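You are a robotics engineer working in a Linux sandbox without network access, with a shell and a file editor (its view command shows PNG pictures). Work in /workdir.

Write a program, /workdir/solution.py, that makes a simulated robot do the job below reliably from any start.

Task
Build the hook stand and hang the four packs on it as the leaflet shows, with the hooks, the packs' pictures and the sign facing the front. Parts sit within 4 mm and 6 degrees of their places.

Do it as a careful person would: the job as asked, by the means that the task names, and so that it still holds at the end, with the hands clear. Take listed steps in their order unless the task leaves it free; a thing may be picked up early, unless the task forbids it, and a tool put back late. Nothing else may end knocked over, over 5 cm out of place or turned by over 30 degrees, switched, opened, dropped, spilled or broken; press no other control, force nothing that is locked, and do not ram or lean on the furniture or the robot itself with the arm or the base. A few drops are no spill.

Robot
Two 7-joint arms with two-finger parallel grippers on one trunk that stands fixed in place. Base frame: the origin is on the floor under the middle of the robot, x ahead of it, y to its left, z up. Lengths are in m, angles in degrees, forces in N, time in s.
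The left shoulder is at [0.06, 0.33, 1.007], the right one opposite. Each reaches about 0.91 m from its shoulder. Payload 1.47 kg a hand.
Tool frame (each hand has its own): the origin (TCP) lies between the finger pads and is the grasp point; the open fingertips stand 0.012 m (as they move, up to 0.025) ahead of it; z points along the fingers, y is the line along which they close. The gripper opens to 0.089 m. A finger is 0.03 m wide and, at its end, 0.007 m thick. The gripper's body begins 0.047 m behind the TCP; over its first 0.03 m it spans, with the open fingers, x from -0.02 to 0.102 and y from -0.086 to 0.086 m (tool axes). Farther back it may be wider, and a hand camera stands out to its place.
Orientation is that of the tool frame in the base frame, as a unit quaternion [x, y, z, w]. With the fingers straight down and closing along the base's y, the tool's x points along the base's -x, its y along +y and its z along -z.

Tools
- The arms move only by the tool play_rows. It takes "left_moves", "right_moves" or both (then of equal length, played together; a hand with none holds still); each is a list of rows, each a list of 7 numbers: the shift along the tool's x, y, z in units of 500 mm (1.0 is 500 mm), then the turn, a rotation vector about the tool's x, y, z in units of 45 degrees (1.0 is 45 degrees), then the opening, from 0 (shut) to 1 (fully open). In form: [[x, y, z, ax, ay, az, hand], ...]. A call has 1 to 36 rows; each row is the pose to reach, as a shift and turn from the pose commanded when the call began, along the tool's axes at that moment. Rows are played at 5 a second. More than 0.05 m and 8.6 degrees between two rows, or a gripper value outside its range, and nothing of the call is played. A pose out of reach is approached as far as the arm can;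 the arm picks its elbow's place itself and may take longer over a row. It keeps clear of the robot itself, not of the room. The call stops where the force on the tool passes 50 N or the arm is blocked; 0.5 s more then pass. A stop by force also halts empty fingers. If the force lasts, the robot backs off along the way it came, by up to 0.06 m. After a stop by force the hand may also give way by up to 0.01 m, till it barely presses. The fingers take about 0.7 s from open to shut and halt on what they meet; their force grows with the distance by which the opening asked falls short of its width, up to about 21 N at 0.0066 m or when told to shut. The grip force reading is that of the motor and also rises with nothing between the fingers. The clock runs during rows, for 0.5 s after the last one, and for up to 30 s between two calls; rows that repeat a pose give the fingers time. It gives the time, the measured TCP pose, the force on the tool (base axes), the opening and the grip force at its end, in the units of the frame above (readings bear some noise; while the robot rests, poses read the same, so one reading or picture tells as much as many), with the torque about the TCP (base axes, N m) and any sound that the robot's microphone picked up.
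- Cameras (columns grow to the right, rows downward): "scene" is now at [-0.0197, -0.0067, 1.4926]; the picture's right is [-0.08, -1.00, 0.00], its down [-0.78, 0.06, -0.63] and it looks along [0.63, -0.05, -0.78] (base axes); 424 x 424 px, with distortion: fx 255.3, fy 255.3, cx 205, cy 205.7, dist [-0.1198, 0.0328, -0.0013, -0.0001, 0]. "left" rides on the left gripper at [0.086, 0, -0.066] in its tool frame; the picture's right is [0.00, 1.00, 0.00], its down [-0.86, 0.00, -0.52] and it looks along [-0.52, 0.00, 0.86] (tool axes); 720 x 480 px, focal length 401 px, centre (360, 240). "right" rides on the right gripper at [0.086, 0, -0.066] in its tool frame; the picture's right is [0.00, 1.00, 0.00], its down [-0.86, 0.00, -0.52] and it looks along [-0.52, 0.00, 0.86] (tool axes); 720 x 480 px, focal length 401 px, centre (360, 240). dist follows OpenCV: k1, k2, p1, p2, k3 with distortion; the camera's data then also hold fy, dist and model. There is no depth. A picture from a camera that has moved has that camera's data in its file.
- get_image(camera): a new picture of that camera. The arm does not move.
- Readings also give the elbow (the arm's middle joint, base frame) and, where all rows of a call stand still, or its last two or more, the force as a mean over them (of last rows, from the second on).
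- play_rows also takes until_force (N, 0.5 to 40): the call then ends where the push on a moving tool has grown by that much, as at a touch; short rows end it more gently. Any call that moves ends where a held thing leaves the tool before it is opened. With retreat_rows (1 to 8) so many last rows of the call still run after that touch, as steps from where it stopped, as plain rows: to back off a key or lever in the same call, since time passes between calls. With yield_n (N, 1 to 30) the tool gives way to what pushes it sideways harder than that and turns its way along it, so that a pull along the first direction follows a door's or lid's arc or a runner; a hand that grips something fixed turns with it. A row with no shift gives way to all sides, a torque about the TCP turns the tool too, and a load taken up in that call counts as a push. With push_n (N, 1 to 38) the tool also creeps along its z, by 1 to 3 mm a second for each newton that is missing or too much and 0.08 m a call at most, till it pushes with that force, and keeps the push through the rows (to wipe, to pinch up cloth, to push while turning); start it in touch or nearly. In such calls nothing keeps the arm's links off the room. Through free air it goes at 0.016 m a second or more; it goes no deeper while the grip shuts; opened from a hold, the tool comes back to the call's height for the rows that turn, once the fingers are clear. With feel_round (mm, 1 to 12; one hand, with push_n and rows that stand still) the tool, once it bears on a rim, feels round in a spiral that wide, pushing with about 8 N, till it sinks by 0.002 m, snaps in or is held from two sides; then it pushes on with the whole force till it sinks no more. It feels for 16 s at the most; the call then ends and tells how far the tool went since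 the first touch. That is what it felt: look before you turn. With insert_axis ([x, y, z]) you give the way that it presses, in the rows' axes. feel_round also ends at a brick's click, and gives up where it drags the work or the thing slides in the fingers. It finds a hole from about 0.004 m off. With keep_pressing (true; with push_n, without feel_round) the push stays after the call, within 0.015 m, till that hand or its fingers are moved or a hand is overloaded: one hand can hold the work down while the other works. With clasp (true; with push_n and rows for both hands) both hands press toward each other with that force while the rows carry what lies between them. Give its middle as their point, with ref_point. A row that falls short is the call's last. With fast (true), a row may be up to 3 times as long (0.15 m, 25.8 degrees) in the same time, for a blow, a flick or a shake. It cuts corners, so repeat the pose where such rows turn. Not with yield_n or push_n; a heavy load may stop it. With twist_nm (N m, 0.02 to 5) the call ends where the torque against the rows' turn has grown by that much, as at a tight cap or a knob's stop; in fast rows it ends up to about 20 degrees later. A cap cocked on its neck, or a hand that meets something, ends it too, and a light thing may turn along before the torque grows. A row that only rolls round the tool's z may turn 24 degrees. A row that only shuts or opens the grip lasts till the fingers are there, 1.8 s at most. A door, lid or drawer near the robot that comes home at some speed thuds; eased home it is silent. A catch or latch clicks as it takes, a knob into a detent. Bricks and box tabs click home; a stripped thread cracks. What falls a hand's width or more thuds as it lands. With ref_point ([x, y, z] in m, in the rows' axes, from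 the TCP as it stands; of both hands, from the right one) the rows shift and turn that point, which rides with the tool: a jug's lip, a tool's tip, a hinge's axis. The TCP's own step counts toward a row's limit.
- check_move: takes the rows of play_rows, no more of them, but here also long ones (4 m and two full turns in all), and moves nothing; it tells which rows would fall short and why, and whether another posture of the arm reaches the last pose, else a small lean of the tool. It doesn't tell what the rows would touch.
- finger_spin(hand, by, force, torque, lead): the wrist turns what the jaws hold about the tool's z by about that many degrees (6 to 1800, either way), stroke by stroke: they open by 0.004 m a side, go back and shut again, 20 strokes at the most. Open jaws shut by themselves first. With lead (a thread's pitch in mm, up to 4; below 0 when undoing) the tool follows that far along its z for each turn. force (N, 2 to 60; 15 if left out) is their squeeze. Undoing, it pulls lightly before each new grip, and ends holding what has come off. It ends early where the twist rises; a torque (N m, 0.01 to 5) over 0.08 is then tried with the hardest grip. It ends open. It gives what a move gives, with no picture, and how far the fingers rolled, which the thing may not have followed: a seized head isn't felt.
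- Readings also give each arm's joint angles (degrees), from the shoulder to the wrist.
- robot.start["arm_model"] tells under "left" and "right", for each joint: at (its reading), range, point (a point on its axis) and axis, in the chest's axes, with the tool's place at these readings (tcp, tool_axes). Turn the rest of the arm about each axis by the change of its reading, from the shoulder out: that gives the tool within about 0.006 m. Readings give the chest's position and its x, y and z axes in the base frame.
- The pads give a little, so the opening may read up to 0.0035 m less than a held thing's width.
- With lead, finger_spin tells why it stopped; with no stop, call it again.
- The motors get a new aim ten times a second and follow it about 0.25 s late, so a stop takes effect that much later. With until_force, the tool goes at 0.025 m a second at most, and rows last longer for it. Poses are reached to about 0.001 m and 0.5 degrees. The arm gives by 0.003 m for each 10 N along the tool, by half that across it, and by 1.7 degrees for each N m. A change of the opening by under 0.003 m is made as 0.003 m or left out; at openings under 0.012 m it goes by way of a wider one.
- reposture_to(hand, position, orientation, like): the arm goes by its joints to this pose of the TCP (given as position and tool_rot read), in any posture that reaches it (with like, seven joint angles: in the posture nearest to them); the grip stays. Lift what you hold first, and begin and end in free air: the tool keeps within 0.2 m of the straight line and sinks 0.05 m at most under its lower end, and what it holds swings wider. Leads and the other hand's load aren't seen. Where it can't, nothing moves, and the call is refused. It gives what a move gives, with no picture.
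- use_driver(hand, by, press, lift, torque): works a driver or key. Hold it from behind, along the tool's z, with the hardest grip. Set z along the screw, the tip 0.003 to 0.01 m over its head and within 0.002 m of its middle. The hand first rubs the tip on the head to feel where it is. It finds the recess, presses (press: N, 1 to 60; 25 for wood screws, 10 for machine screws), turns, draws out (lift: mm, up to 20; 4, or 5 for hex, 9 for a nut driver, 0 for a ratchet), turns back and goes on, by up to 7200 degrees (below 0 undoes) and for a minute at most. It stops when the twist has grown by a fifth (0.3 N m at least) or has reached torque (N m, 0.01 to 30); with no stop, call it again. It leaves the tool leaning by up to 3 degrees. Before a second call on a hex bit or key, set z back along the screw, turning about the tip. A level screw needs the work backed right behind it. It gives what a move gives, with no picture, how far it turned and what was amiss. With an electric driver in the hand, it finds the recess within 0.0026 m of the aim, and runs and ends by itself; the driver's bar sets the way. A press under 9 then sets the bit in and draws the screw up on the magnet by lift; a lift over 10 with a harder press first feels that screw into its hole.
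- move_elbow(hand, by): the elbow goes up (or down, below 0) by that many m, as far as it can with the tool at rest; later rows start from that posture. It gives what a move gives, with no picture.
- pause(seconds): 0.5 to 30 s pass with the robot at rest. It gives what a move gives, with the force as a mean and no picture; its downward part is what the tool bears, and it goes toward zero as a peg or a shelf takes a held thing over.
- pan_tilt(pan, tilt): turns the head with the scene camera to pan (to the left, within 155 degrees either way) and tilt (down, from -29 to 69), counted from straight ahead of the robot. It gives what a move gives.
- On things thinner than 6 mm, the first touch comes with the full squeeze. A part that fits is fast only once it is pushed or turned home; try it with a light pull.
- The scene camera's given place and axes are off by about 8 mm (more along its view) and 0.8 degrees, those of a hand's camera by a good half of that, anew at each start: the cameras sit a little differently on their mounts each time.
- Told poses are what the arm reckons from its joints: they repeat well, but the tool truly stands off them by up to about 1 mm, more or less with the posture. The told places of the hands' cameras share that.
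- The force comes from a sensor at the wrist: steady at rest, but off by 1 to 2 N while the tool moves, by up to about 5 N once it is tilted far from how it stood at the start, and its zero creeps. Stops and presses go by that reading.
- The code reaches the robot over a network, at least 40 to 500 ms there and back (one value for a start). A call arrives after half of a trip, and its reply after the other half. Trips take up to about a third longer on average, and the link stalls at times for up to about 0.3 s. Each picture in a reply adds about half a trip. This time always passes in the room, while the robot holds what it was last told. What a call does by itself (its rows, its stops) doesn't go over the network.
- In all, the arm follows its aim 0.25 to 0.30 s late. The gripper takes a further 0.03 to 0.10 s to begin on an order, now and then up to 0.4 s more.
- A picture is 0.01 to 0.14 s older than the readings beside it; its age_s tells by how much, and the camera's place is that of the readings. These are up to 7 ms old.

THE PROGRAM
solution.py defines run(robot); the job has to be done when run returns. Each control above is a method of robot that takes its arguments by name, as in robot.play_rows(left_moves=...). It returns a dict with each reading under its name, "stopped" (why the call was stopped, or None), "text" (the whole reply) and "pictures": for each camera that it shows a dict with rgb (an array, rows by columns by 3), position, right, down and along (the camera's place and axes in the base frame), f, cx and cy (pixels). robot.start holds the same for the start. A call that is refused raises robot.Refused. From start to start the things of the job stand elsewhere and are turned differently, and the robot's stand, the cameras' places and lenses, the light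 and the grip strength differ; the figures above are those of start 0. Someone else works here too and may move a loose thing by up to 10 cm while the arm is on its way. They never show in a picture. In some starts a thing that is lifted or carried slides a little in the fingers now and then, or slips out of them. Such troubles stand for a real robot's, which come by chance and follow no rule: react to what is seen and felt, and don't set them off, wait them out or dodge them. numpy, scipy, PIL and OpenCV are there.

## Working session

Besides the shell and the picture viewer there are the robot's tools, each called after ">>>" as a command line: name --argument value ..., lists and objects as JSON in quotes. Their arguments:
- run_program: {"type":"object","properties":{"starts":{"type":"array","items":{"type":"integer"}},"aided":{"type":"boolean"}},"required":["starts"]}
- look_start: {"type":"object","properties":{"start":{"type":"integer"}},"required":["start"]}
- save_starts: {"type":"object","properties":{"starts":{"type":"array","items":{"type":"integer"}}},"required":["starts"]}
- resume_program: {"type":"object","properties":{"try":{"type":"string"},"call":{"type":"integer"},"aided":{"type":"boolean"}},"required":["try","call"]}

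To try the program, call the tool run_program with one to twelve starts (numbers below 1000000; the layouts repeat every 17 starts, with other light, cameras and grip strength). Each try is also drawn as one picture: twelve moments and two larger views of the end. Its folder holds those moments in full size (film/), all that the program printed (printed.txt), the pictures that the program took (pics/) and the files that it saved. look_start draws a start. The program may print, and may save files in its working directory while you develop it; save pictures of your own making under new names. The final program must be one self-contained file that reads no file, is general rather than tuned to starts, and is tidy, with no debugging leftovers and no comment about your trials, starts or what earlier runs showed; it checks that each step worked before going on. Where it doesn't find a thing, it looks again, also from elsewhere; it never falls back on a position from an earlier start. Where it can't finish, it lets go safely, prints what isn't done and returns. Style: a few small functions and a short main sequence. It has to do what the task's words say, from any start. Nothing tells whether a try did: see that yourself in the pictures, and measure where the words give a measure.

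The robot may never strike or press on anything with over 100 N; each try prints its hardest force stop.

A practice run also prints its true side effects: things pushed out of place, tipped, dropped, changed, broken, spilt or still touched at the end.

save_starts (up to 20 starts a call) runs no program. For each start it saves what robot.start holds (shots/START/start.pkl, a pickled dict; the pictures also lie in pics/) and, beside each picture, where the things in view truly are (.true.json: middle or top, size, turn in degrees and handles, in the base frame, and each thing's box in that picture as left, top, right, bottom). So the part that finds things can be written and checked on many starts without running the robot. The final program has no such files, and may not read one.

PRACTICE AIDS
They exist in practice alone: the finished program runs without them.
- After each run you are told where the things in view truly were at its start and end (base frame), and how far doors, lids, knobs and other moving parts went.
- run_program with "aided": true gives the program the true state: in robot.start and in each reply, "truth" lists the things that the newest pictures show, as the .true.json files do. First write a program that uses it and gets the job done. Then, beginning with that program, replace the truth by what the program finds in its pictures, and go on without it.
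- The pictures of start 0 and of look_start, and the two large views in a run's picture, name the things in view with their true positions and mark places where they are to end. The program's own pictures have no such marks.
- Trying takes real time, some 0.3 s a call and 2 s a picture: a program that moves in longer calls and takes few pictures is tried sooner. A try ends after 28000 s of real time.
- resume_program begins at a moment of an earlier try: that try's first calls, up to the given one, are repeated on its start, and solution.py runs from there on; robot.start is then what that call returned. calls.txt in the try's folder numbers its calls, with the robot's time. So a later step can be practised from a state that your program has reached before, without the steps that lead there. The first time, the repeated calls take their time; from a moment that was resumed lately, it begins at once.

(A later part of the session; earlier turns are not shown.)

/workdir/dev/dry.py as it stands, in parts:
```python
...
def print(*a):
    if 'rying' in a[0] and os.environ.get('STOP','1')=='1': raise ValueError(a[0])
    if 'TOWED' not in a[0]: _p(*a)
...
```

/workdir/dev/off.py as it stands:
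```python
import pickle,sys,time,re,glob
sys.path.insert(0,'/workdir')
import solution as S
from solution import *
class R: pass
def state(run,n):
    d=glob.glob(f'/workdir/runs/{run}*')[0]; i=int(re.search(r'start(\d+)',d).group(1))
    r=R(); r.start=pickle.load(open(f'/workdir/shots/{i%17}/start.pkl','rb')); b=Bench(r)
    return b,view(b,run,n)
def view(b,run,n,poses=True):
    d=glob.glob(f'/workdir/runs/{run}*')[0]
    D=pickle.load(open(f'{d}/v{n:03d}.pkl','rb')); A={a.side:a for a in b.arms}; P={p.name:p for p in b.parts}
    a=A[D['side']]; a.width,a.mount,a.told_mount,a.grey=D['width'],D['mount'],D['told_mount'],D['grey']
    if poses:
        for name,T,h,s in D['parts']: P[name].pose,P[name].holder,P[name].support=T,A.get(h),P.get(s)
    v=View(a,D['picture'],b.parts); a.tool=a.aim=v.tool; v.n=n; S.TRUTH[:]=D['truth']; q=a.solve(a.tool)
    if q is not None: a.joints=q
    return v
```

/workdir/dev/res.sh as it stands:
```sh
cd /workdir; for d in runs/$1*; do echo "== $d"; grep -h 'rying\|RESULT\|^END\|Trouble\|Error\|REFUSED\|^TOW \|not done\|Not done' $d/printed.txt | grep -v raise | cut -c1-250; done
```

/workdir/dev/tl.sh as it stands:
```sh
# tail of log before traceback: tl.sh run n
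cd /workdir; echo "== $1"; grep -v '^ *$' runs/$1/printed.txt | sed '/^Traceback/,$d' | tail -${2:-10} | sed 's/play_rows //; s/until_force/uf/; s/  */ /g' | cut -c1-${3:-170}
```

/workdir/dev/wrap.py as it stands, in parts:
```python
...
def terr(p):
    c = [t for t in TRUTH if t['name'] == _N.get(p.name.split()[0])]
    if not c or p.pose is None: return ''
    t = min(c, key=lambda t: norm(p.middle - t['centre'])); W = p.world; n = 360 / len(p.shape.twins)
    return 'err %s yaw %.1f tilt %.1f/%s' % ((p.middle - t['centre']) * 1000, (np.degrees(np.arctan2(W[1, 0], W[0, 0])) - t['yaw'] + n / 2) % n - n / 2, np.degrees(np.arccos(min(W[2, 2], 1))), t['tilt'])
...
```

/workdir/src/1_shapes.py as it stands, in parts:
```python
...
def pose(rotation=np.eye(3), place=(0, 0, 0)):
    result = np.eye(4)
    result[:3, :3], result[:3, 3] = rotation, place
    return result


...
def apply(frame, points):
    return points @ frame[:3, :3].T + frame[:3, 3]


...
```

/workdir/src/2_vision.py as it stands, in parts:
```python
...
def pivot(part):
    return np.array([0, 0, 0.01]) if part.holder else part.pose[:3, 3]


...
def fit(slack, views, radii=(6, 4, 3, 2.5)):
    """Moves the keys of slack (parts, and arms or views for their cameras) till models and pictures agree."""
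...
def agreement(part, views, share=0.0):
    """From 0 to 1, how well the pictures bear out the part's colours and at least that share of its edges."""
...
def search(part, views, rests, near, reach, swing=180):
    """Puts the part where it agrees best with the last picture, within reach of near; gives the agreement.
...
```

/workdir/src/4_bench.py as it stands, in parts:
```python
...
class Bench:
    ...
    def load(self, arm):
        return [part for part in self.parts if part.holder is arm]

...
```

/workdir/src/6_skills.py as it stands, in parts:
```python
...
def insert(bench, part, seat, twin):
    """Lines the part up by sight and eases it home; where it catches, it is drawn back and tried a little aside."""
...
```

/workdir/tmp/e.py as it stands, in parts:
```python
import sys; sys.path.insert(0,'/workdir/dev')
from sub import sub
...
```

```bash
cd /workdir; sh dev/res.sh 020; sh dev/tl.sh 020_start0 32 200
```

```text
== runs/020_start0
TOW 212.11 [(0.135, 731.0, -81.0, 132), (-0.135, 614.0, -99.0, 85), (0.135, 574.0, -93.0, 102)] ['sign', 'cross bar', 'yellow pack', 'green pack']
Trying again: the base is not where it was.
TOW 12.59 [(0.135, 561.0, -78.0, 98)] ['green pack']
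TOW 1.32 [(-0.135, 543.0, -94.0, 81)] ['green pack']
TOW 0.48 [] []
IndexError: list index out of range
RESULT BAD post 0,0,0/0/0 post 0,0,0/0/0 bar -269,-241,-168/-82/0 hook 359,-6,-140/-143/2 hook 293,-6,-140/-143/2 hook 227,-6,-140/-143/2 hook 161,-6,-140/-143/2 pack -300,-82,-88/-155/0 pack -189,56,-88/98/0 pack -557,-111,-88/-82/0 pack -467,-156,-
END calls 288 real 503 cpu 81
== runs/020_start10
TOW 100.38 [(-0.135, 576.0, 63.0, 88)] ['cross bar']
TOW 0.78 [] []
RESULT OK post 0,0,0/0/0 post 0,0,0/0/1 bar 0,-1,0/0/2 hook 0,-1,-1/0/4 hook -1,-1,-1/0/4 hook -1,-1,-1/0/4 hook 0,-1,-1/0/4 pack 0,0,-2/0/1 pack -2,-2,-2/0/1 pack 0,1,-2/0/1 pack 1,-1,-2/0/1 sign 0,-2,0/0/2
END calls 435 real 783 cpu 145
== runs/020_start13
TOW 109.92 [(0.135, 680.0, -95.0, -115), (-0.135, 555.0, -76.0, -66), (0.135, 497.0, -76.0, -89)] ['sign', 'cross bar']
TOW 0.45 [] []
IndexError: list index out of range
RESULT BAD post 0,1,0/0/0 post 0,1,0/0/0 bar 519,-10,-168/58/0 hook -122,137,-140/22/2 hook -188,137,-140/22/2 hook -254,137,-140/22/2 hook -320,137,-140/22/2 pack 373,148,-88/3/0 pack 314,95,-88/-2/0 pack 201,30,-88/-29/0 pack 163,209,-88/38/0 sign 
END calls 186 real 349 cpu 54
== runs/020_start3
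TOW 110.08 [(0.135, 606.0, -65.0, 120), (-0.135, 549.0, -96.0, 95)] ['sign', 'cross bar', 'red pack', 'yellow pack']
Trying again: the right arm was stopped (right hand): the held thing left the tool; the commanded pose is now the measured one.
TOW 0.56 [] []
RESULT OK post 1,-1,0/0/1 post 0,-1,0/0/0 bar 1,-2,0/0/2 hook 0,-2,-1/0/4 hook 0,-2,-1/0/4 hook 0,-2,-1/0/4 hook 0,-2,-1/0/4 pack 0,-2,-2/0/1 pack 1,0,-2/0/1 pack 1,-3,-2/0/1 pack 0,0,-2/-1/1 sign 2,-3,0/0/2
END calls 495 real 861 cpu 133
== 020_start0
 #240 located, moved [ 0.2 -8.9 0.2][-0.1 -0. 0.5] err [ 0.8 -0.5 0.2] yaw 0.5 tilt 0.1/0
TOW 0.48 [] []
#240 PLAN post 1 left w 10 at [ -1.2 0. 192.8] tilt -10 cam [-1. 0. -0.2] cost 0.0 cpu 73
 v245 fit post 1 moved [ 0.2 -0.2 0.1][-0.1 -0. 0.1] agree 0.68 err [-0.1 1. -0.4] yaw -0.2 tilt 0.0/0 
 #247 left {'uf': 5} f [-0.2 -0.5 0.7] w 23.6 T [ 7. -3. 1.] 
 #249 left {'uf': 10} f [ 0.2 -0.5 -0.8] w 10.0 T [ 6. 0. -1.] 
 v253 fit base moved [1.2 0.4 0.2][-0. 0. 0.1] agree 0.84 err [0.5 0.7 0.4] yaw 0.5 tilt 0.1/0 
 v253 track post 1 moved [-0.5 0.1 0.9][ 0. 0.3 -0. ] agree 0.94 err [-0.2 0.6 1. ] yaw 0.4 tilt 0.3/0 
 #254 left {'uf': 8} f [ 0.3 -0.8 -0.9] w 10.0 T [ 9. 2. -1.] 
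 v256 fit base moved [-0.1 -0.1 0.1][-0. -0. -0.] agree 0.80 err [0.6 0.6 0.5] yaw 0.5 tilt 0.1/0 
 v256 track post 1 moved [ 0.1 0.1 -0.2][0. 0.1 0. ] agree 0.95 err [0.5 0.4 0.1] yaw 0.4 tilt 0.4/0 
 #257 left {'uf': 8} f [ 0. -0.6 -0.7] w 10.0 T [ 7. -1. -1.] 
 #258 left {'uf': 5} f [-0.1 -0.6 2.3] w 10.0 T [ 8. 2. -1.] 
 v260 track post 1 moved [ 0.1 -0.4 0.2][-0.1 -0.1 0. ] agree 0.91 err [0.1 0.2 0.7] yaw 0.5 tilt 0.2/0 
 misfit post 1 0.3 0.3deg [-0.6 0.2 0.2]
 v264 fit post 1 moved [-0.2 0.1 0.1][-0.2 0.1 0. ] agree 0.85 err [0.6 0.2 0.8] yaw 0.5 tilt 0.2/0 
 misfit post 1 0.5 0.3deg [-0.3 0.1 0.3]
#264 PLAN post 2 left w 10 at [ -0. -2.3 192.4] tilt -20 cam [-0. -0.9 -0.3] cost 0.0 cpu 78
 v269 fit post 2 moved [0.2 0. 0.1][0.1 0. 0.2] agree 0.88 err [-0.4 0.8 -0.3] yaw -0.1 tilt 0.2/0 
 #271 left {'uf': 5} f [ 0.1 -0.6 0. ] w 24.4 T [ 6. -1. 2.] 
 #273 left {'uf': 10} f [ 0.1 -0.2 -0.9] w 10.0 T [ 0. -2. 0.] 
 v277 fit base moved [-0.1 0.7 0.1][-0. -0. -0.1] agree 0.86 err [-0.1 0.6 0.6] yaw 0.5 tilt 0.1/0 
 v277 track post 2 moved [ 0.1 -13.1 0.3][-4.5 -0.1 -0. ] agree 0.97 err [-5. 1.1 -0.2] yaw 0.6 tilt 4.4/0 
 #278 left {'uf': 8} f [ 0.3 -0.4 -0.5] w 10.0 T [4. 4. 1.] 
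 v280 fit base moved [0. 0.4 0.2][-0. -0. -0.] agree 0.89 err [-0.5 0.7 0.8] yaw 0.5 tilt 0.1/0 
 v280 track post 2 moved [-0.3 12. 1.1][ 4.2 0.1 -0. ] agree 0.94 err [-0.3 0.2 0.4] yaw 0.7 tilt 4.2/4 
 #281 left {'uf': 8} f [-0.1 -0.5 -0.6] w 10.0 T [ 5. -2. 2.] 
 #282 left {'uf': 5} f [-0.1 0.2 1.9] w 10.0 T [ 0. -1. -2.] 
 v284 track post 2 moved [ 0.1 -2.2 0. ][-0.6 -0. -0. ] agree 0.91 err [-1.9 0.6 0.2] yaw 0.4 tilt 0.6/0 
 misfit post 2 0.9 0.8deg [-0.4 2.1 -0.4]
 v288 fit post 2 moved [-0.2 -0.2 0. ][0.2 0. 0.2] agree 0.89 err [-2.5 0.8 0.3] yaw 0.6 tilt 0.4/0 
 misfit post 2 1.4 0.6deg [-0.2 2.4 -0.4]
```

```bash
cd /workdir && grep -A30 Traceback runs/020_start0/printed.txt | grep -v '^ *$' | tail -12 | cut -c1-200; for s in 0 3 10 13; do echo == $s; grep ' track ' runs/020_start$s/printed.txt | sed 's/  */ /g' | python3 -c "
import sys,re
for l in sys.stdin:
    m=re.search(r'moved \[(.*?)\]\[(.*?)\].*err \[(.*?)\] yaw (\S+) tilt (\S+)/(\S+)',l)
    if not m: print(l.strip()); continue
    a,b,e=[list(map(float,m.group(k).split())) for k in (1,2,3)]
    if max(map(abs,e))>1.8 or max(map(abs,b))>1.5 or abs(float(m.group(5))-float(m.group(6)))>1.5 or 'UNSEEN' in l: print(l.strip())
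"; done; python3 dev/slides.py 020
```

```text
  File "solution.py", line 1186, in attempt
    carry(bench, part, direct or relay(bench, part, seat))
    ~~~~~^^^^^^^^^^^^^^^^^^^^^^^^^^^^^^^^^^^^^^^^^^^^^^^^^
  File "solution.py", line 1100, in carry
    refit(post, list(islice(bench.look_about(arm, apply(post.world, np.array([0, 0, 0.19])), 0.17), 2)))
    ~~~~~^^^^^^^^^^^^^^^^^^^^^^^^^^^^^^^^^^^^^^^^^^^^^^^^^^^^^^^^^^^^^^^^^^^^^^^^^^^^^^^^^^^^^^^^^^^^^^^
  File "solution.py", line 1431, in refit
    print(f'  v{views[-1].n} fit', p.name + '*' * bool(p.holder), 'moved', six(inv(o) @ p.world), 'agree %.2f' % agreement(p, views), terr(p), '' if ok else 'UNSEEN')
                ~~~~~^^^^
IndexError: list index out of range
RESULT BAD post 0,0,0/0/0 post 0,0,0/0/0 bar -269,-241,-168/-82/0 hook 359,-6,-140/-143/2 hook 293,-6,-140/-143/2 hook 227,-6,-140/-143/2 hook 161,-6,-140/-143/2 pack -300,-82,-88/-155/0 pack -189,56,
END calls 288 real 503 cpu 81
== 0
v277 track post 2 moved [ 0.1 -13.1 0.3][-4.5 -0.1 -0. ] agree 0.97 err [-5. 1.1 -0.2] yaw 0.6 tilt 4.4/0
v280 track post 2 moved [-0.3 12. 1.1][ 4.2 0.1 -0. ] agree 0.94 err [-0.3 0.2 0.4] yaw 0.7 tilt 4.2/4
v284 track post 2 moved [ 0.1 -2.2 0. ][-0.6 -0. -0. ] agree 0.91 err [-1.9 0.6 0.2] yaw 0.4 tilt 0.6/0
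== 3
v111 track yellow pack moved [ 0.1 -1.2 1.1][-2.1 -0. 0. ] agree 0.96 err [-0.3 -0.1 1.9] yaw 0.1 tilt 2.1/0
v174 track post 1 moved [ 0.2 0.7 -2.2][ 0.5 -0.1 -0. ] agree 0.76 err [-0.5 -0.3 -2.1] yaw 0.4 tilt 0.5/0
v177 track post 1 moved [ 0.2 -0.2 -1.7][ 0.2 -0. 0. ] agree 0.80 err [-1.4 0.1 -3.4] yaw 0.4 tilt 0.2/0
v181 track post 1 moved [0.2 0. 0.1][-0. -0.1 0. ] agree 0.80 err [-1.5 -0.3 -3.6] yaw -0.6 tilt 0.3/1
v312 track hook 4 moved [ 1.1 0. -1.6][-0.1 -0.9 0.1] agree 0.96 err [-0.1 1.9 -1.9] yaw -0.3 tilt 0.9/1
v341 track hook 1 moved [ 1.1 0. -1.7][-0. -1.7 0.1] agree 0.93 err [-0.5 1.6 -1.9] yaw -0.1 tilt 1.9/1
v345 track hook 1 moved [-0. -0. 0.7][-0. 3.5 0. ] agree 0.92 err [-0. 0.7 -1. ] yaw -0.1 tilt 3.3/2
v443 track purple pack moved [ 0.1 -3. 0.9][-2.7 -0. -0. ] agree 0.71 err [0.9 0.1 1.9] yaw 0.0 tilt 2.8/0
v484 track sign* moved [-0.1 0.1 -0.6][-0.1 0.2 -0.1] agree 0.74 err [-0.1 -2.3 -0.5] yaw -0.8 tilt 0.4/0 [-1.4 -1.1 0.1][-0.2 -0.2 0.4]
v488 track sign* moved [-0.4 0.1 0.7][ 0. -0.1 0. ] agree 0.75 err [ 0.7 -2.2 -0.5] yaw -0.4 tilt 0.3/0 [-1.7 -0.1 0.9][-0.1 -0.2 0.4]
== 10
v97 track post 1 moved [ 0. -5.1 0.1][-1.8 -0. 0. ] agree 0.91 err [-2.1 0.3 0.8] yaw 0.1 tilt 2.0/0
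v190 track hook 3 moved [-0.3 -0.1 -0.1][ 0. -2.1 -0. ] agree 0.90 err [0.4 1.4 0.8] yaw 0.3 tilt 1.9/2
v207 track hook 4 moved [ 0.2 -0. 0.7][ 0. -2.7 0. ] agree 0.95 err [0.3 0.8 1.1] yaw 0.1 tilt 2.7/0
v210 track hook 4 moved [-0.1 -0.1 -0.1][-0. 0.1 0. ] agree 0.96 err [0. 0.7 1.2] yaw 0.1 tilt 0.4/3
v214 track hook 4 moved [ 0.4 -0. -0. ][-0. 0.8 0. ] agree 0.92 err [-0. 1.3 1.1] yaw 0.1 tilt 1.2/3
v232 track hook 2 moved [-0.4 -0.1 0.3][ 0. 2.5 -0.1] agree 0.94 err [-0.1 -0.7 1.2] yaw -0.6 tilt 2.4/0
v235 track hook 2 moved [-0.4 0.1 0.3][ 0.1 -0.2 -0.1] agree 0.91 err [-0.1 -0.5 1.9] yaw 0.0 tilt 0.1/2
v258 track hook 1 moved [-0.5 0. 0.8][ 0.1 4.2 -0.1] agree 0.94 err [ 0.2 -0.1 1.5] yaw 0.2 tilt 4.3/0
v261 track hook 1 moved [-0.2 0. 0.3][ 0.1 0.3 -0. ] agree 0.88 err [-0.2 -0.8 1.2] yaw 0.2 tilt 0.6/4
v265 track hook 1 moved [-0.3 0. -0.1][ 0.1 -2.3 -0.1] agree 0.83 err [-0.6 -1.2 1.4] yaw 0.1 tilt 2.0/4
v286 track red pack moved [-0.1 -2.1 0.2][-1.6 0.1 0. ] agree 0.72 err [ 2. -0.2 1.5] yaw 0.2 tilt 2.0/0
v290 track red pack moved [-0. 0.6 -2.6][1. 0. 0.] agree 1.00 err [ 2.1 0.4 -1.3] yaw 0.2 tilt 0.8/2
v309 track yellow pack moved [-0.2 -3.9 0.8][-2.7 0.1 0.1] agree 0.90 err [ 3. -0.1 1.2] yaw -0.0 tilt 2.7/0
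v312 track yellow pack moved [-0.1 -0.7 -0.1][-0.4 0.1 0. ] agree 0.87 err [ 3.4 -0.3 0.8] yaw -0.6 tilt 0.6/3
v316 track yellow pack moved [0.1 1.4 1.1][ 1.1 -0. 0. ] agree 0.97 err [ 1.9 -0. 2.3] yaw -0.1 tilt 1.2/3
v337 track green pack moved [ 0. 0.1 -0.2][-0.1 -0.1 0. ] agree 1.00 err [-2.3 -0.4 -0.7] yaw -0.0 tilt 0.5/0
v358 track purple pack moved [ 0.2 -3.1 0.9][-2.4 -0.1 0. ] agree 0.97 err [-1.5 -0.6 0.9] yaw 0.1 tilt 2.4/0
== 13
v157 track post 2 moved [-0.4 -4.1 -0.4][-1.1 0.1 0. ] agree 0.95 err [-2.7 -0.3 -1.5] yaw -0.4 tilt 1.1/0
v178 track post 1 moved [ 1.1 -0. 0. ][ 0. -0.3 0. ] agree 0.94 err [-1.9 -1.5 1.2] yaw 0.7 tilt 0.1/0
v182 track post 1 moved [-3.1 -0.8 0.1][-0.2 1. 0. ] agree 0.92 err [-1.9 -0.4 0.7] yaw 0.7 tilt 1.0/0
020_start0 5 carries
020_start10 v190 hook 3 [1.3 0.5 0.4] tilt 2
020_start10 15 carries
020_start13 2 carries
020_start3 v315 hook 4 [-1.  -0.9  0.4] tilt 1
020_start3 v366 red pack [0.8 0.7 0.9] tilt 1
020_start3 15 carries
```

```bash
cd /workdir && cat dev/packs.py; python3 dev/packs.py 020 | cut -c1-260; grep -n -A22 'PLAN yellow pack' runs/020_start3/printed.txt | tail -22 | sed 's/  */ /g' | cut -c1-170
```

```text
import sys,glob,pickle,numpy as np
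from numpy.linalg import inv,norm
for d in sorted(sum([glob.glob(f'runs/{a}*') for a in sys.argv[1:]],[])):
    out={}
    for f in sorted(glob.glob(d+'/v*.pkl')):
        D=pickle.load(open(f,'rb')); B=D['parts'][0][1]
        if B is None: continue
        for t in D['truth']:
            if 'pack' in t['name'] and .87<t['centre'][2]<.885:
                p=(inv(B)@[*t['centre'],1])[:3]*1000
                if abs(p[1]+8)<12 and abs(p[0])<110: out.setdefault(t['name'],[]).append((f[-7:-4],'%.0f%s'%(p[1]+8,'*' if t['centre'][2]>.8785 else '')))
    for k,v in out.items(): print(d[5:],k[:5],v[0][0],' '.join(x[1] for x in v))
020_start10 hair  290 3 1 1 1 -0 1 1 1 1 -0 -0 -1 -1 -1 -1 -1 -1 -1 -1 -1 -1 -1 -1 -1 -1 -1 -1 -1 -1 -1 -1
020_start10 plast 316 4 2 2 2 1 0 -1 -1 -1 -1 -1 -1 -0 -0 -0 -0 -0 -0 -0 -0 -0 -0 -0 -0 -0 -0
020_start10 denta 341 -1 -3 -3 -2 -3 -3 -3 -3 -3 -3 -3 -3 -3 -3 -3
020_start10 lip b 385 -0 -1 -1 -1 -1 -1 -1 -1 -1 -1 -1 -2 -2
020_start3 hair  370 0 -1 -1 -1 -1 -1 -1 -1 -1 -1 -1 -1 -1 -1 -0 -3 -3 -3 -3 -3 -3 -3 -3 -3 -3 -3 -3 -3
020_start3 plast 395 -0 -1 -1 -1 -2 -2 -2 -2 -2 -1 -2 -2 -2 -2 -2 -2 -2 -2 -2 -2 -2 -1 -2
020_start3 denta 419 1 1 1 1 2 -0 -0 -0 -0 -0 -0 -0 -0 -0 -0 -0 -0 -0
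020_start3 lip b 443 1 1 1 1 1 1 1 1 2 1
187- v379 fit yellow pack moved [0.1 0.8 0.1][-0. -0. -0.1] agree 1.00 err [ 0.5 -0.6 0.6] yaw 0.2 tilt 0.0/0 
188- #381 play_rows right {'until_force': 5} f [0.3 0.2 0.7] w 54.0 T [-1. 1. 2.] 
189- #383 play_rows right {'until_force': 10} f [0.2 0.3 0.1] w 39.6 T [-3. 1. 1.] 
190- v388 fit base moved [-0.1 -0.3 -0.2][0. 0. 0.] agree 0.66 err [0.4 0.6 1.3] yaw -0.4 tilt 0.1/0 
191- v388 fit hook 3 moved [0. 0. 0.][-0. -0. -0.] agree 0.16 err [-0.7 0.7 0.3] yaw -0.7 tilt 2.7/4 UNSEEN
192- v388 track yellow pack moved [-0.1 0.4 -0.3][-0.6 0. 0. ] agree 0.99 err [-0.9 -0. -0.3] yaw 0.4 tilt 0.5/0 
193- #389 play_rows right {'until_force': 8} f [0.3 0.1 0.3] w 39.6 T [0. 1. 0.] 
194- v391 fit base moved [ 0.1 -0. -0.2][0. 0. 0.] agree 0.69 err [0.4 0.7 1.1] yaw -0.4 tilt 0.1/0 
195- v391 fit hook 3 moved [-0. 0. 0.][ 0. -0. 0.] agree 0.12 err [-0.7 0.8 0.1] yaw -0.7 tilt 2.7/4 UNSEEN
196- v391 track yellow pack moved [ 0. -0.1 -0.1][-0.2 -0. -0. ] agree 0.94 err [-1.6 -0.3 -0.1] yaw 0.4 tilt 0.3/1 
197- #392 play_rows right {'until_force': 8} f [0.3 0. 0.5] w 39.6 T [2. 4. 1.] 
198- #393 play_rows right {'until_force': 5} f [0.3 0.4 0.7] w 39.6 T [-2. 3. 1.] 
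199- v395 track yellow pack moved [ 0. -0. 0.][ 0. -0. -0.] agree 0.89 err [-1.2 -0.6 -0.1] yaw 0.4 tilt 0.3/1 
200- misfit yellow pack 0.5 0.3deg [-0.1 -0.1 0.4]
201- v399 fit yellow pack moved [-0.6 -2.3 0.2][-0.7 0.8 -0.1] agree 0.95 err [-0.6 -0.3 0.2] yaw -0.7 tilt 1.1/1 
202- misfit yellow pack 1.8 1.1deg [-0.7 -2.4 0.6]
203-#399 PLAN green pack right w 40 at [-0. -1.7 81.7] tilt 10 cam [-0. 1. 0.2] cost 0.0 cpu 113
204- v404 fit green pack moved [ 0.2 -0.6 -0. ][-0. -0. -0.6] agree 0.99 err [-0.1 -0.6 0.6] yaw -0.2 tilt 0.0/0 
205- #406 play_rows right {'until_force': 5} f [0.3 0.1 0.6] w 54.0 T [0. 7. 1.] 
206- #408 play_rows right {'until_force': 10} f [0.2 0.2 0.3] w 39.6 T [0. 4. 0.] 
207- v412 fit base moved [-0.2 0.5 0.2][-0. -0. -0.] agree 0.77 err [-0. 0.4 1.3] yaw -0.4 tilt 0.1/0 
208- v412 fit hook 2 moved [-0.1 -0. -0. ][ 0. -0. -0.6] agree 0.93 err [-1.2 0.1 -0.5] yaw -0.4 tilt 2.4/2 
```

```bash
cd /workdir && cat > dev/hist.py <<'EOF'
import sys,glob,pickle,numpy as np
d=glob.glob(f'/workdir/runs/{sys.argv[1]}*')[0]; last=None
for f in sorted(glob.glob(d+'/v*.pkl'),key=lambda f:int(f.split('/v')[-1][:-4])):
    D=pickle.load(open(f,'rb')); T=[(np.rint(np.array(t['centre'])*1000).astype(int).tolist(),t['yaw'],t['tilt']) for t in D['truth'] if sys.argv[2] in t['name']]
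    if T and T!=last: print(f.split('/')[-1][:-4],T); last=T
EOF
python3 dev/hist.py 020_start3 hair | tail -6;  python3 dev/hist.py 020_start3 'stand base' | tail -4; sed -n '209,222p' runs/020_start3/printed.txt | sed 's/  */ /g' | cut -c1-170
```

```text
v374 [([577, -186, 874], 98.0, 1)]
v395 [([577, -187, 874], 98.0, 1)]
v399 [([577, -186, 874], 98.0, 1)]
v443 [([578, -186, 874], 98.0, 0)]
v488 [([578, -185, 874], 98.0, 1)]
v492 [([578, -186, 874], 98.0, 1)]
v004 [([671, -57, 765], 94.0, 0)]
v132 [([605, -65, 765], 120.0, 0)]
v149 [([555, -89, 765], 98.0, 0)]
 v412 track green pack moved [-0.2 0.3 -0.1][ 0.2 0.1 -0. ] agree 0.91 err [ 0.7 -0.2 0.1] yaw 0.3 tilt 0.2/0 
 #413 play_rows right {'until_force': 8} f [0.3 0.1 0.4] w 39.6 T [0. 1. 1.] 
 v415 fit base moved [ 0.2 -0.1 0.1][-0. -0. -0.] agree 0.78 err [0.1 0.7 1.5] yaw -0.5 tilt 0.1/0 
 v415 fit hook 2 moved [-0.2 -0.5 -0.1][ 0. -0.1 0.3] agree 0.87 err [-0.7 0.4 -0.5] yaw -0.2 tilt 2.4/2 
 v415 track green pack moved [-0. -0. -0.4][ 0.3 0. -0. ] agree 0.85 err [ 1.2 0.2 -0.6] yaw 0.3 tilt 0.5/0 
 #416 play_rows right {'until_force': 8} f [ 0.3 -0.2 0.1] w 39.6 T [3. 2. 1.] 
 #417 play_rows right {'until_force': 5} f [0.5 0.2 0.9] w 39.6 T [-1. 3. 1.] 
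 v419 track green pack moved [ 0.1 -1.1 0.2][-0.7 -0. 0. ] agree 0.52 err [ 0.9 0.4 -0. ] yaw 0.3 tilt 0.8/0 
 misfit green pack 0.7 0.8deg [-0.3 -1.3 -0. ]
 v423 fit green pack moved [0.1 0.5 0. ][ 0.1 -0.2 -0.1] agree 0.78 err [ 0.6 0.3 -0. ] yaw 0.2 tilt 0.7/1 
 misfit green pack 0.4 0.6deg [-0.1 -0.8 0. ]
#423 PLAN purple pack right w 40 at [-0. -0. 81.9] tilt 0 cam [-0. 1. 0.] cost 0.8 cpu 118
 v428 fit purple pack moved [ 0.5 -0.6 0.1][ 0. -0. -0.8] agree 0.97 err [-0.1 0.1 0.9] yaw -0.2 tilt 0.0/0 
 #430 play_rows right {'until_force': 5} f [0.1 0. 0.4] w 54.0 T [0. 1. 1.] 
```

```bash
cd /workdir && for s in 3 10; do grep 'fit base' runs/020_start$s/printed.txt | sed 's/  */ /g; s/fit base moved.*agree//; s/tilt.*\/0//; s/err //' | tail -30 | paste - - - ; echo; done; sh dev/tl.sh 020_start3 32 | head -30
```

```text
 v121  0.86 [0.8 0.2 0.8] yaw 0.2  	 v139  0.57 [ 0.4 -0.4 1.1] yaw 0.3  	 v174  0.92 [-0. 0.7 1. ] yaw -0.4  
 v177  0.89 [0.3 0.6 1.1] yaw -0.4  	 v198  0.89 [0.6 1.1 1.2] yaw -0.6  	 v201  0.89 [0.3 0.9 1.3] yaw -0.5  
 v264  0.83 [0.1 0.6 1.3] yaw -0.3  	 v267  0.90 [0.1 0.4 1.4] yaw -0.4  	 v288  0.86 [0.2 1.2 1.6] yaw -0.5  
 v291  0.80 [0.1 0.7 1.7] yaw -0.5  	 v312  0.82 [0.3 0.5 1.6] yaw -0.4  	 v315  0.81 [0.2 0.4 1.6] yaw -0.3  
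 v338  0.85 [0. 0.5 1.7] yaw -0.4  	 v341  0.85 [0.3 0.7 1.8] yaw -0.4  	 v363  0.72 [0.1 0.7 1.4] yaw -0.5  
 v366  0.79 [0.1 0.7 1.6] yaw -0.5  	 v388  0.66 [0.4 0.6 1.3] yaw -0.4  	 v391  0.69 [0.4 0.7 1.1] yaw -0.4  
 v412  0.77 [-0. 0.4 1.3] yaw -0.4  	 v415  0.78 [0.1 0.7 1.5] yaw -0.5  	 v436  0.92 [0.5 0.1 1.4] yaw -0.1  
 v439  0.83 [ 0.1 -0.1 1.4] yaw -0.9  		

 v54  0.82 [-0.5 -0.3 1.5] yaw 0.3  	 v90  0.93 [-0.2 -0.1 0.9] yaw 0.1  	 v93  0.94 [-0.2 0.2 1. ] yaw 0.2  
 v114  0.92 [-0.3 -0. 0.9] yaw 0.1  	 v117  0.92 [-0.3 0.3 1.2] yaw 0.1  	 v183  0.92 [-0. -0.3 1.2] yaw 0.2  
 v186  0.98 [-0.1 -0.5 1.2] yaw 0.2  	 v207  0.91 [0. 0.6 1.3] yaw 0.1  	 v210  0.84 [-0. 0.5 1.5] yaw 0.2  
 v232  0.86 [-0.2 0.2 1.5] yaw 0.2  	 v235  0.90 [-0. 0. 1.7] yaw 0.2  	 v258  0.87 [-0.1 0.2 1.6] yaw 0.1  
 v261  0.86 [-0.3 0.1 1.7] yaw 0.1  	 v283  0.98 [0.5 1.2 1.7] yaw 0.0  	 v286  0.92 [0.6 0.7 1.8] yaw -0.0  
 v309  0.66 [0.8 1.9 1.8] yaw -0.8  	 v312  0.78 [0.1 0.2 1.7] yaw 0.1  	 v334  0.68 [-0.9 0.6 1.2] yaw 0.1  
 v337  0.70 [-1.1 0.5 0.9] yaw 0.1  	 v378  0.73 [-0.5 -0.1 1.1] yaw 0.2  	 v381  0.79 [-0.6 0.3 1.1] yaw 0.2  

== 020_start3
 v436 track purple pack moved [0.3 0.7 1.9][-0.2 -0.1 -0. ] agree 0.91 err [ 0.3 -0.3 1.1] yaw -0.7 tilt 0.3/1 
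 #437 right {'uf': 8} f [ 0.2 -0.1 0.4] w 39.6 T [2. 1. 1.] 
 v439 fit base moved [-0.1 0.4 -0. ][-0. -0. -0.8] agree 0.83 err [ 0.1 -0.1 1.4] yaw -0.9 tilt 0.1/0 
 v439 fit hook 4 moved [-0.2 -0.6 0.1][-0.6 0.2 -0.2] agree 0.73 err [-0.1 -0.2 -1.2] yaw -1.4 tilt 1.8/2 
 v439 track purple pack moved [0.1 0.1 0.1][-0.1 -0.1 0. ] agree 0.82 err [ 0.7 -0. 1.2] yaw -0.2 tilt 0.4/1 
 #440 right {'uf': 8} f [0.3 0. 0. ] w 39.6 T [2. 3. 1.] 
 #441 right {'uf': 5} f [ 0.1 -0.1 2.8] w 39.6 T [2. 5. 1.] 
 v443 track purple pack moved [ 0.1 -3. 0.9][-2.7 -0. -0. ] agree 0.71 err [0.9 0.1 1.9] yaw 0.0 tilt 2.8/0 
 misfit purple pack 2.1 2.7deg [ 0.6 -3.5 1.7]
 v447 fit purple pack moved [-0.2 -0.8 -0.2][ 0.3 -0. 0.4] agree 0.64 err [ 1.9 -0. 0.8] yaw 0.4 tilt 2.5/0 
 misfit purple pack 2.7 2.4deg [ 0.3 -4.3 1.6]
 v454 fit post 1 moved [-0.6 -0.8 0.1][-0.6 0.2 1.2] agree 0.88 err [-0.8 0.4 0.2] yaw -0.3 tilt 0.6/1 
 v460 fit post 2 moved [-0.2 -0.1 0.2][ 0.1 -0.7 -0.5] agree 0.81 err [-0. -0.3 -1. ] yaw -1.7 tilt 0.7/1 
#460 PLAN sign right w 4 at [-0. 0. 48.6] tilt 0 cam [1. 0. 0.] cost 0.0 cpu 124
 v465 fit sign moved [-2.5 -0.1 0. ][0. 0. 0.] agree 0.92 err [-0.5 -1.9 0. ] yaw 0.2 tilt 0.0/0 
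 #467 right {'uf': 5} f [ 0.5 -0.1 0.8] w 18.0 T [4. 7. 1.] 
 #469 right {'uf': 10} f [ 0.4 0.2 -0.2] w 4.1 T [-1. 6. 1.] 
 v474 fit post 1 moved [-0. 0. -0.][ 0. -0. -0.] agree 0.00 err [-0.8 0.4 0.2] yaw -0.3 tilt 0.6/1 UNSEEN
 v474 fit post 2 moved [ 0. -0. 0.][-0. 0. -0.] agree 0.12 err [-0. -0.3 -1. ] yaw -1.7 tilt 0.7/1 UNSEEN
 v479 track sign* moved [-0.4 0.2 -0.5][-0. 0.1 -0.6] agree 0.76 err [ 0.5 -1.7 -1.1] yaw -1.2 tilt 0.2/0 [-1.4 -1.1 -0.1][-0.2 -0.2 0.4]
 #480 right {'uf': 8} f [0.3 0. 0. ] w 4.1 T [2. 4. 2.] 
 v482 fit post 1 moved [0. 0. 0.][ 0. -0. -0.] agree 0.00 err [-0.8 0.4 0.2] yaw -0.3 tilt 0.6/1 UNSEEN
 v482 fit post 2 moved [0. 0. 0.][-0. -0. -0.] agree 0.00 err [-0. -0.3 -1. ] yaw -1.7 tilt 0.7/1 UNSEEN
 v484 track sign* moved [-0.1 0.1 -0.6][-0.1 0.2 -0.1] agree 0.74 err [-0.1 -2.3 -0.5] yaw -0.8 tilt 0.4/0 [-1.4 -1.1 0.1][-0.2 -0.2 0.4]
 #485 right {'uf': 8} f [ 0.4 -0.1 -0.3] w 4.1 T [2. 5. 1.] 
 #486 right {'uf': 5} f [-0.4 -0.2 -0.3] w 4.1 T [ -2. 8. -13.] 
 v488 track sign* moved [-0.4 0.1 0.7][ 0. -0.1 0. ] agree 0.75 err [ 0.7 -2.2 -0.5] yaw -0.4 tilt 0.3/0 [-1.7 -0.1 0.9][-0.1 -0.2 0.4]
 misfit sign 1.2 0.3deg [-0.5 0.6 -0.8]
 v492 fit sign moved [ 0.1 0.4 -0. ][ 0.5 -0.1 0.8] agree 0.77 err [-1.5 -2.1 0.5] yaw 0.4 tilt 0.5/2 
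```

```bash
cd /workdir && cat dev/slides.py && python3 dev/slides.py 014 016 | grep -v carries && cat > dev/held.py <<'EOF'
from off import *
def cases(*runs):
    for d in sorted(sum([glob.glob(f'/workdir/runs/{r}_*') for r in runs],[])):
        run=d.split('/')[-1]+'/'; b=None; first={}
        for f in sorted(glob.glob(d+'/v*.pkl')):
            D=pickle.load(open(f,'rb')); n=int(f[-7:-4]); H=[(nm,T) for nm,T,h,s in D['parts'] if h]
            first={nm:first.get(nm,T) for nm,T in H}
            for nm,T,h,s in D['parts']:
                if h==D['side'] and nm not in('sign','cross bar'):
                    if b is None: b,_=state(run,n)
                    v=view(b,run,n)
                    if int(run[:3])<=16:
                        for p in b.parts: p.support=None
                    p=[p for p in b.parts if p.name==nm][0]; p.pose=first[nm]
                    yield run,b,v,p
EOF
sed -i "s#glob.glob(f'/workdir/runs/{run}\*')\[0\]#rundir(run)#g" dev/off.py && sed -i "s#^class R: pass#class R: pass\ndef rundir(run): return f'/workdir/runs/{run[:-1]}' if run[-1]=='/' else sorted(glob.glob(f'/workdir/runs/{run}*'))[0]#" dev/off.py && cat > tmp/h1.py <<'EOF'
import sys; sys.path.insert(0,'/workdir/dev')
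from held import *
out=[]
for run,b,v,p in cases('014','016','020'):
    p0=p.pose; e0=terr(p); fit({p:(0.001,0.0002,0.002,0.004,0.005,0.004)},[v],(8,5,3,2.5)); s=agreement(p,[v])
    mv=(apply(p.pose@inv(p0),pivot(p))-pivot(p))*1000
    out.append((p.name.split()[0 if 'pack' not in p.name else 1],run,v.n,mv,s,e0,terr(p)))
pickle.dump(out,open('/workdir/tmp/h1.pkl','wb'))
for k in('post','hook','pack'):
    O=[o for o in out if o[0]==k]; print(k,len(O),'mv pct',np.percentile([norm(o[3]) for o in O],[50,80,90]),'agree',np.percentile([o[4]*100 for o in O],[5,10,25,50]))
    for o in O:
        e=np.array(re.search(r'\[(.*?)\]',o[5]).group(1).split(),float) if o[5] else np.zeros(3)
        if norm(o[3])>1.8 or o[4]<.65 or norm(e)>2.5: print('  ',o[1],o[2],o[3],'%.2f'%o[4],re.sub(' +',' ',o[5]+' -> '+o[6]))
EOF
python3 tmp/h1.py
```

```text
import sys,glob,pickle,numpy as np
from numpy.linalg import inv,norm
from scipy.spatial.transform import Rotation
np.set_printoptions(suppress=True,precision=1,linewidth=200)
_N = dict(base='stand base', board='parts board', cross='cross bar', sign='offer sign', red='hair tie pack', green='dental floss pack', yellow='plaster pack', purple='lip balm pack', leaflet='leaflet', post='stand post', hook='display hook')
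for d in sorted(sum([glob.glob(f'runs/{a}*') for a in sys.argv[1:]],[])):
    last=None; n=0
    for f in sorted(glob.glob(d+'/v*.pkl')):
        D=pickle.load(open(f,'rb')); p=D['picture']; C=np.eye(4); C[:3,:3]=Rotation.from_matrix(np.array([p['right'],p['down'],p['along']]).T).as_matrix(); C[:3,3]=p['position']; T=C@inv(D['told_mount'])
        h=[x for x in D['parts'] if x[2]==D['side']]
        if not h: last=None; continue
        c=[t for t in D['truth'] if t['name']==_N[h[0][0].split()[0]]]
        if not c: continue
        t=min(c,key=lambda t:norm(t['centre']-(T@h[0][1])[:3,3])); loc=(inv(T)@[*t['centre'],1])[:3]*1000
        if last is None: n+=1
        elif norm(loc-last)>1.2: print(d[5:],f[-8:-4],h[0][0],loc-last,'tilt',t['tilt'])
        last=loc
    print(d[5:],n,'carries')
014_start1 v208 hook 2 [-0.6 -1.  -0.9] tilt 3
014_start1 v341 yellow pack [-0.2  1.4  0.4] tilt 1
014_start9 v071 post 2 [-0.6 -0.6  0.9] tilt 0
016_start11 v094 post 1 [ 0.9 -0.7  0.2] tilt 0
016_start11 v189 hook 2 [ 1.  -0.4 -0.7] tilt 4
016_start12 v047 sign [0.1 1.2 0.4] tilt 1
016_start12 v230 hook 4 [-0.5 -1.1 -0.6] tilt 2
016_start12 v311 hook 1 [ 0.8 -0.7 -0.6] tilt 1
016_start12 v398 purple pack [0.2 0.9 0.9] tilt 1
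016_start14 v232 hook 3 [-1.3 -0.2  0.5] tilt 1
016_start16 v088 post 2 [ 0.4 -0.1 -1.2] tilt 0
016_start16 v113 post 1 [-1.3 -0.8  2.7] tilt 0
016_start16 v149 cross bar [-1.1  0.2  2.2] tilt 2
016_start16 v376 red pack [0.7 0.  1. ] tilt 5
016_start16 v416 sign [ 0.5 -0.8  5.3] tilt 1
016_start16 v440 sign [ 0.1 -0.7  1. ] tilt 2
016_start16 v454 sign [-1.2  0.2  0.2] tilt 2
016_start19 v192 hook 2 [ 1.7 -0.5  2. ] tilt 0
016_start19 v303 yellow pack [-0.5  0.3  4.7] tilt 0
016_start21 v054 cross bar [ 1.  -0.8 -0.5] tilt 0
016_start21 v103 post 1 [ 0.6  1.2 -0.7] tilt 0
016_start21 v245 hook 2 [1.6 0.2 0.5] tilt 1
016_start21 v336 red pack [-0.1  0.7 -1.1] tilt 0
016_start22 v074 cross bar [0.4 1.4 0.7] tilt 1
016_start22 v151 post 1 [-0.5 -0.9 -0.6] tilt 1
post 97 mv pct [0.5 0.9 1.1] agree [60.  72.  91.2 94.2]
   016_start14/ 87 [-0.3 -0.  -1.3] 0.57 err [ 1. 0. -0.3] yaw -0.8 tilt 0.1/0 -> err [0.9 0.1 1.1] yaw -0.8 tilt 0.0/0
   016_start14/ 90 [-0.1  0.  -0.5] 0.55 err [ 0. -0.3 -0.4] yaw -0.8 tilt 0.1/0 -> err [ 0. -0.2 0.1] yaw -0.8 tilt 0.1/0
   016_start14/ 94 [ 0.1  0.  -0.8] 0.38 err [ 0.2 -0.7 -0.1] yaw -0.3 tilt 0.1/0 -> err [ 0.4 -0.7 0.7] yaw -0.3 tilt 0.0/0
   016_start16/ 113 [-0.2 -0.  -0.3] 0.83 err [-0.2 -0.4 3.4] yaw 0.3 tilt 0.3/0 -> err [-0.4 -0.1 3.6] yaw 0.3 tilt 0.3/0
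   016_start16/ 117 [-0.2 -0.  -0.2] 0.68 err [ 0.3 -0.8 3. ] yaw 0.3 tilt 0.4/0 -> err [ 0.2 -0.5 3.1] yaw 0.3 tilt 0.3/0
   020_start3/ 174 [ 0.2 -0.  -0.5] 0.60 err [-0.3 -0.2 0.1] yaw 0.4 tilt 0.1/0 -> err [-0. -0.2 0.6] yaw 0.4 tilt 0.2/0
   020_start3/ 177 [ 0.2 -0.  -0.4] 0.60 err [-0.6 0.4 0.5] yaw 0.4 tilt 0.6/0 -> err [-0.3 0.4 1. ] yaw 0.4 tilt 0.4/0
   020_start3/ 181 [ 0.2  0.  -0.5] 0.58 err [-0.7 0.2 0.1] yaw -0.6 tilt 1.1/1 -> err [-0.8 0.1 0.7] yaw -0.6 tilt 1.0/1
   020_start3/ 205 [-0.2 -0.   0.2] 0.64 err [0.1 1.1 0.9] yaw 0.2 tilt 0.5/0 -> err [0.1 1.2 0.6] yaw 0.2 tilt 0.5/0
hook 162 mv pct [0.7 1.  1.2] agree [75.5 82.6 88.7 91.6]
   016_start14/ 266 [ 0.1 -0.1 -0.3] 0.62 err [ 0.4 -0.4 -0. ] yaw 0.3 tilt 0.3/1 -> err [ 0.5 -0.3 0.2] yaw 0.4 tilt 0.3/1
pack 142 mv pct [0.8 1.3 1.6] agree [37.2 61.9 76.7 88.5]
   014_start1/ 284 [0.  0.  0.3] 0.62 err [-0.7 0.3 0.2] yaw -0.2 tilt 0.1/0 -> err [-0.6 0.3 -0.2] yaw -0.2 tilt 0.2/0
   014_start1/ 288 [0.1 0.  0.2] 0.63 err [-0.9 -0.3 0.4] yaw -0.1 tilt 0.1/0 -> err [-0.8 -0.2 0.3] yaw -0.1 tilt 0.3/0
   014_start1/ 291 [ 0.  -0.   0.3] 0.52 err [-0.7 -0.3 0.3] yaw -0.1 tilt 0.1/0 -> err [-0.6 -0.3 -0. ] yaw -0.1 tilt 0.1/0
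   014_start1/ 295 [-0.2 -0.   0.3] 0.63 err [-0.9 0.1 0.5] yaw -0.1 tilt 0.1/0 -> err [-1. -0. 0.1] yaw -0.1 tilt 0.1/0
   014_start1/ 318 [-0.4 -0.4  0.3] 0.63 err [-0.3 -0.3 -0.6] yaw -0.4 tilt 0.8/1 -> err [-0.7 -0. -1. ] yaw -0.3 tilt 0.9/1
   014_start1/ 322 [ 0.1 -0.  -0.2] 0.65 err [-0.5 0.1 0.1] yaw -0.4 tilt 0.8/1 -> err [-0.5 0.2 0.3] yaw -0.3 tilt 0.7/1
   016_start12/ 333 [-1.7 -0.   0.9] 0.97 err [-0.2 -0.1 0.1] yaw -0.3 tilt 0.3/0 -> err [ 1. -0.8 -1.1] yaw -0.4 tilt 0.3/0
   016_start12/ 392 [-1.2  0.1 -0.5] 0.94 err [ 0.1 -0.4 -2.5] yaw 0.6 tilt 7.7/7 -> err [-0.8 0.4 -2.2] yaw 0.6 tilt 7.5/7
   016_start12/ 405 [-1.9 -0.   0.8] 0.73 err [-0.5 0.4 -1.4] yaw -0.6 tilt 0.4/2 -> err [-1.5 -1.4 -2.5] yaw -0.6 tilt 0.9/2
   016_start14/ 291 [-0.1  0.  -0. ] 0.43 err [ 0.1 -0.4 0.4] yaw -0.5 tilt 0.6/0 -> err [ 0. -0.5 0.4] yaw -0.5 tilt 0.6/0
   016_start14/ 316 [-0.2 -0.  -0.5] 0.26 err [ 0.6 0.7 -0.4] yaw -0.4 tilt 0.5/1 -> err [0.5 0.5 0.1] yaw -0.4 tilt 0.5/1
   016_start16/ 288 [-1.8 -0.1  1.1] 0.95 err [ 0.4 -0.1 0.7] yaw -0.6 tilt 0.3/0 -> err [-0.7 -0.7 -1. ] yaw -0.6 tilt 0.2/0
   016_start16/ 291 [-1.7 -0.1  1.1] 0.91 err [ 0.4 -0.3 0.7] yaw 0.4 tilt 0.3/0 -> err [-0.7 -0.9 -0.9] yaw 0.4 tilt 0.2/0
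   016_start16/ 365 [-3.  0.  0.] 0.81 err [-0.7 1.8 -2.5] yaw -0.2 tilt 15.3/15 -> err [ 1.8 0.3 -3.6] yaw -0.1 tilt 15.1/15
   016_start16/ 369 [ 1.4  0.  -1.8] 0.27 err [ 0.7 0.9 -2.8] yaw 0.3 tilt 0.8/0 -> err [ 1.3 1.4 -0.7] yaw 0.2 tilt 1.0/0
   016_start16/ 372 [-2.2 -0.  -1.2] 0.64 err [ 1. 1.7 -3.6] yaw 0.2 tilt 0.6/0 -> err [-1.2 0.1 -3.3] yaw 0.3 tilt 0.3/0
   016_start16/ 376 [-1.  -0.1  0.9] 0.44 err [ 0.2 1.1 -2.9] yaw 0.2 tilt 0.6/5 -> err [-0.4 0.7 -4. ] yaw 0.2 tilt 0.5/5
   016_start16/ 379 [-1.   0.   0.8] 0.41 err [ 0.5 0.6 -3.1] yaw 0.3 tilt 0.9/4 -> err [-0.1 0.2 -4.2] yaw 0.2 tilt 1.0/4
   016_start16/ 383 [-0.1 -0.   0.2] 0.06 err [ 0.3 0.3 -2.9] yaw 0.3 tilt 3.4/1 -> err [ 0.2 0.3 -3.1] yaw 0.3 tilt 3.4/1
   016_start19/ 303 [-0.2 -0.1  1.3] 0.37 err [ 0.5 -0.8 5.5] yaw -0.0 tilt 0.7/0 -> err [ 0.6 -1. 4.2] yaw 0.0 tilt 0.7/0
   016_start19/ 306 [-0.2 -0.1  1.4] 0.39 err [ 1.2 -0.9 5.4] yaw -0.0 tilt 0.7/0 -> err [ 1.3 -1.1 4. ] yaw -0.0 tilt 0.7/0
   016_start19/ 310 [-0.3 -0.1  1.8] 0.36 err [ 0.5 -0.4 5.7] yaw -0.0 tilt 1.2/1 -> err [ 0.8 -0.6 4. ] yaw 0.0 tilt 1.1/1
   016_start19/ 365 [0.5 0.  0.5] 0.22 err [-0.4 -0.7 0.1] yaw 0.0 tilt 0.4/8 -> err [ 0.2 -0.9 -0.3] yaw -0.0 tilt 0.3/8
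   016_start19/ 368 [0.2 0.1 0.5] 0.13 err [-0.4 -0.9 0.4] yaw -0.0 tilt 6.2/2 -> err [-0.1 -1.1 -0.1] yaw -0.0 tilt 6.2/2
   016_start19/ 372 [-0.  -0.  -0.1] 0.02 err [-0.2 -0.4 -0.7] yaw -0.0 tilt 7.2/2 -> err [-0.3 -0.4 -0.5] yaw -0.0 tilt 7.2/2
   020_start10/ 290 [-1.3 -0.   1.4] 1.00 err [0.6 0.6 0.7] yaw 0.1 tilt 1.8/2 -> err [ 2.1 0.4 -0.4] yaw 0.2 tilt 1.7/2
   020_start10/ 316 [-1.4 -0.1  2.3] 0.94 err [0.4 0.1 0.7] yaw -0.2 tilt 3.2/3 -> err [ 2.1 -0.1 -1.4] yaw -0.2 tilt 3.1/3
   020_start3/ 419 [-0.3  0.1  0.1] 0.54 err [0.3 0.4 0.2] yaw 0.3 tilt 0.6/0 -> err [0.6 0.5 0.1] yaw 0.4 tilt 0.6/0
   020_start3/ 436 [ 0.7  0.1 -1.8] 0.91 err [ 1.1 -0.3 -0.8] yaw -0.6 tilt 0.1/1 -> err [ 0.4 -0.3 1. ] yaw -0.7 tilt 0.3/1
   020_start3/ 439 [ 0.8  0.1 -1.8] 0.82 err [ 1.7 -0.1 -0.9] yaw -0.2 tilt 0.1/1 -> err [ 1. -0. 0.9] yaw -0.2 tilt 0.2/1
   020_start3/ 443 [ 0.3  0.1 -1.4] 0.63 err [ 1.1 -0.1 -0.9] yaw 0.0 tilt 0.2/0 -> err [0.7 0. 0.5] yaw -0.0 tilt 0.3/0
```

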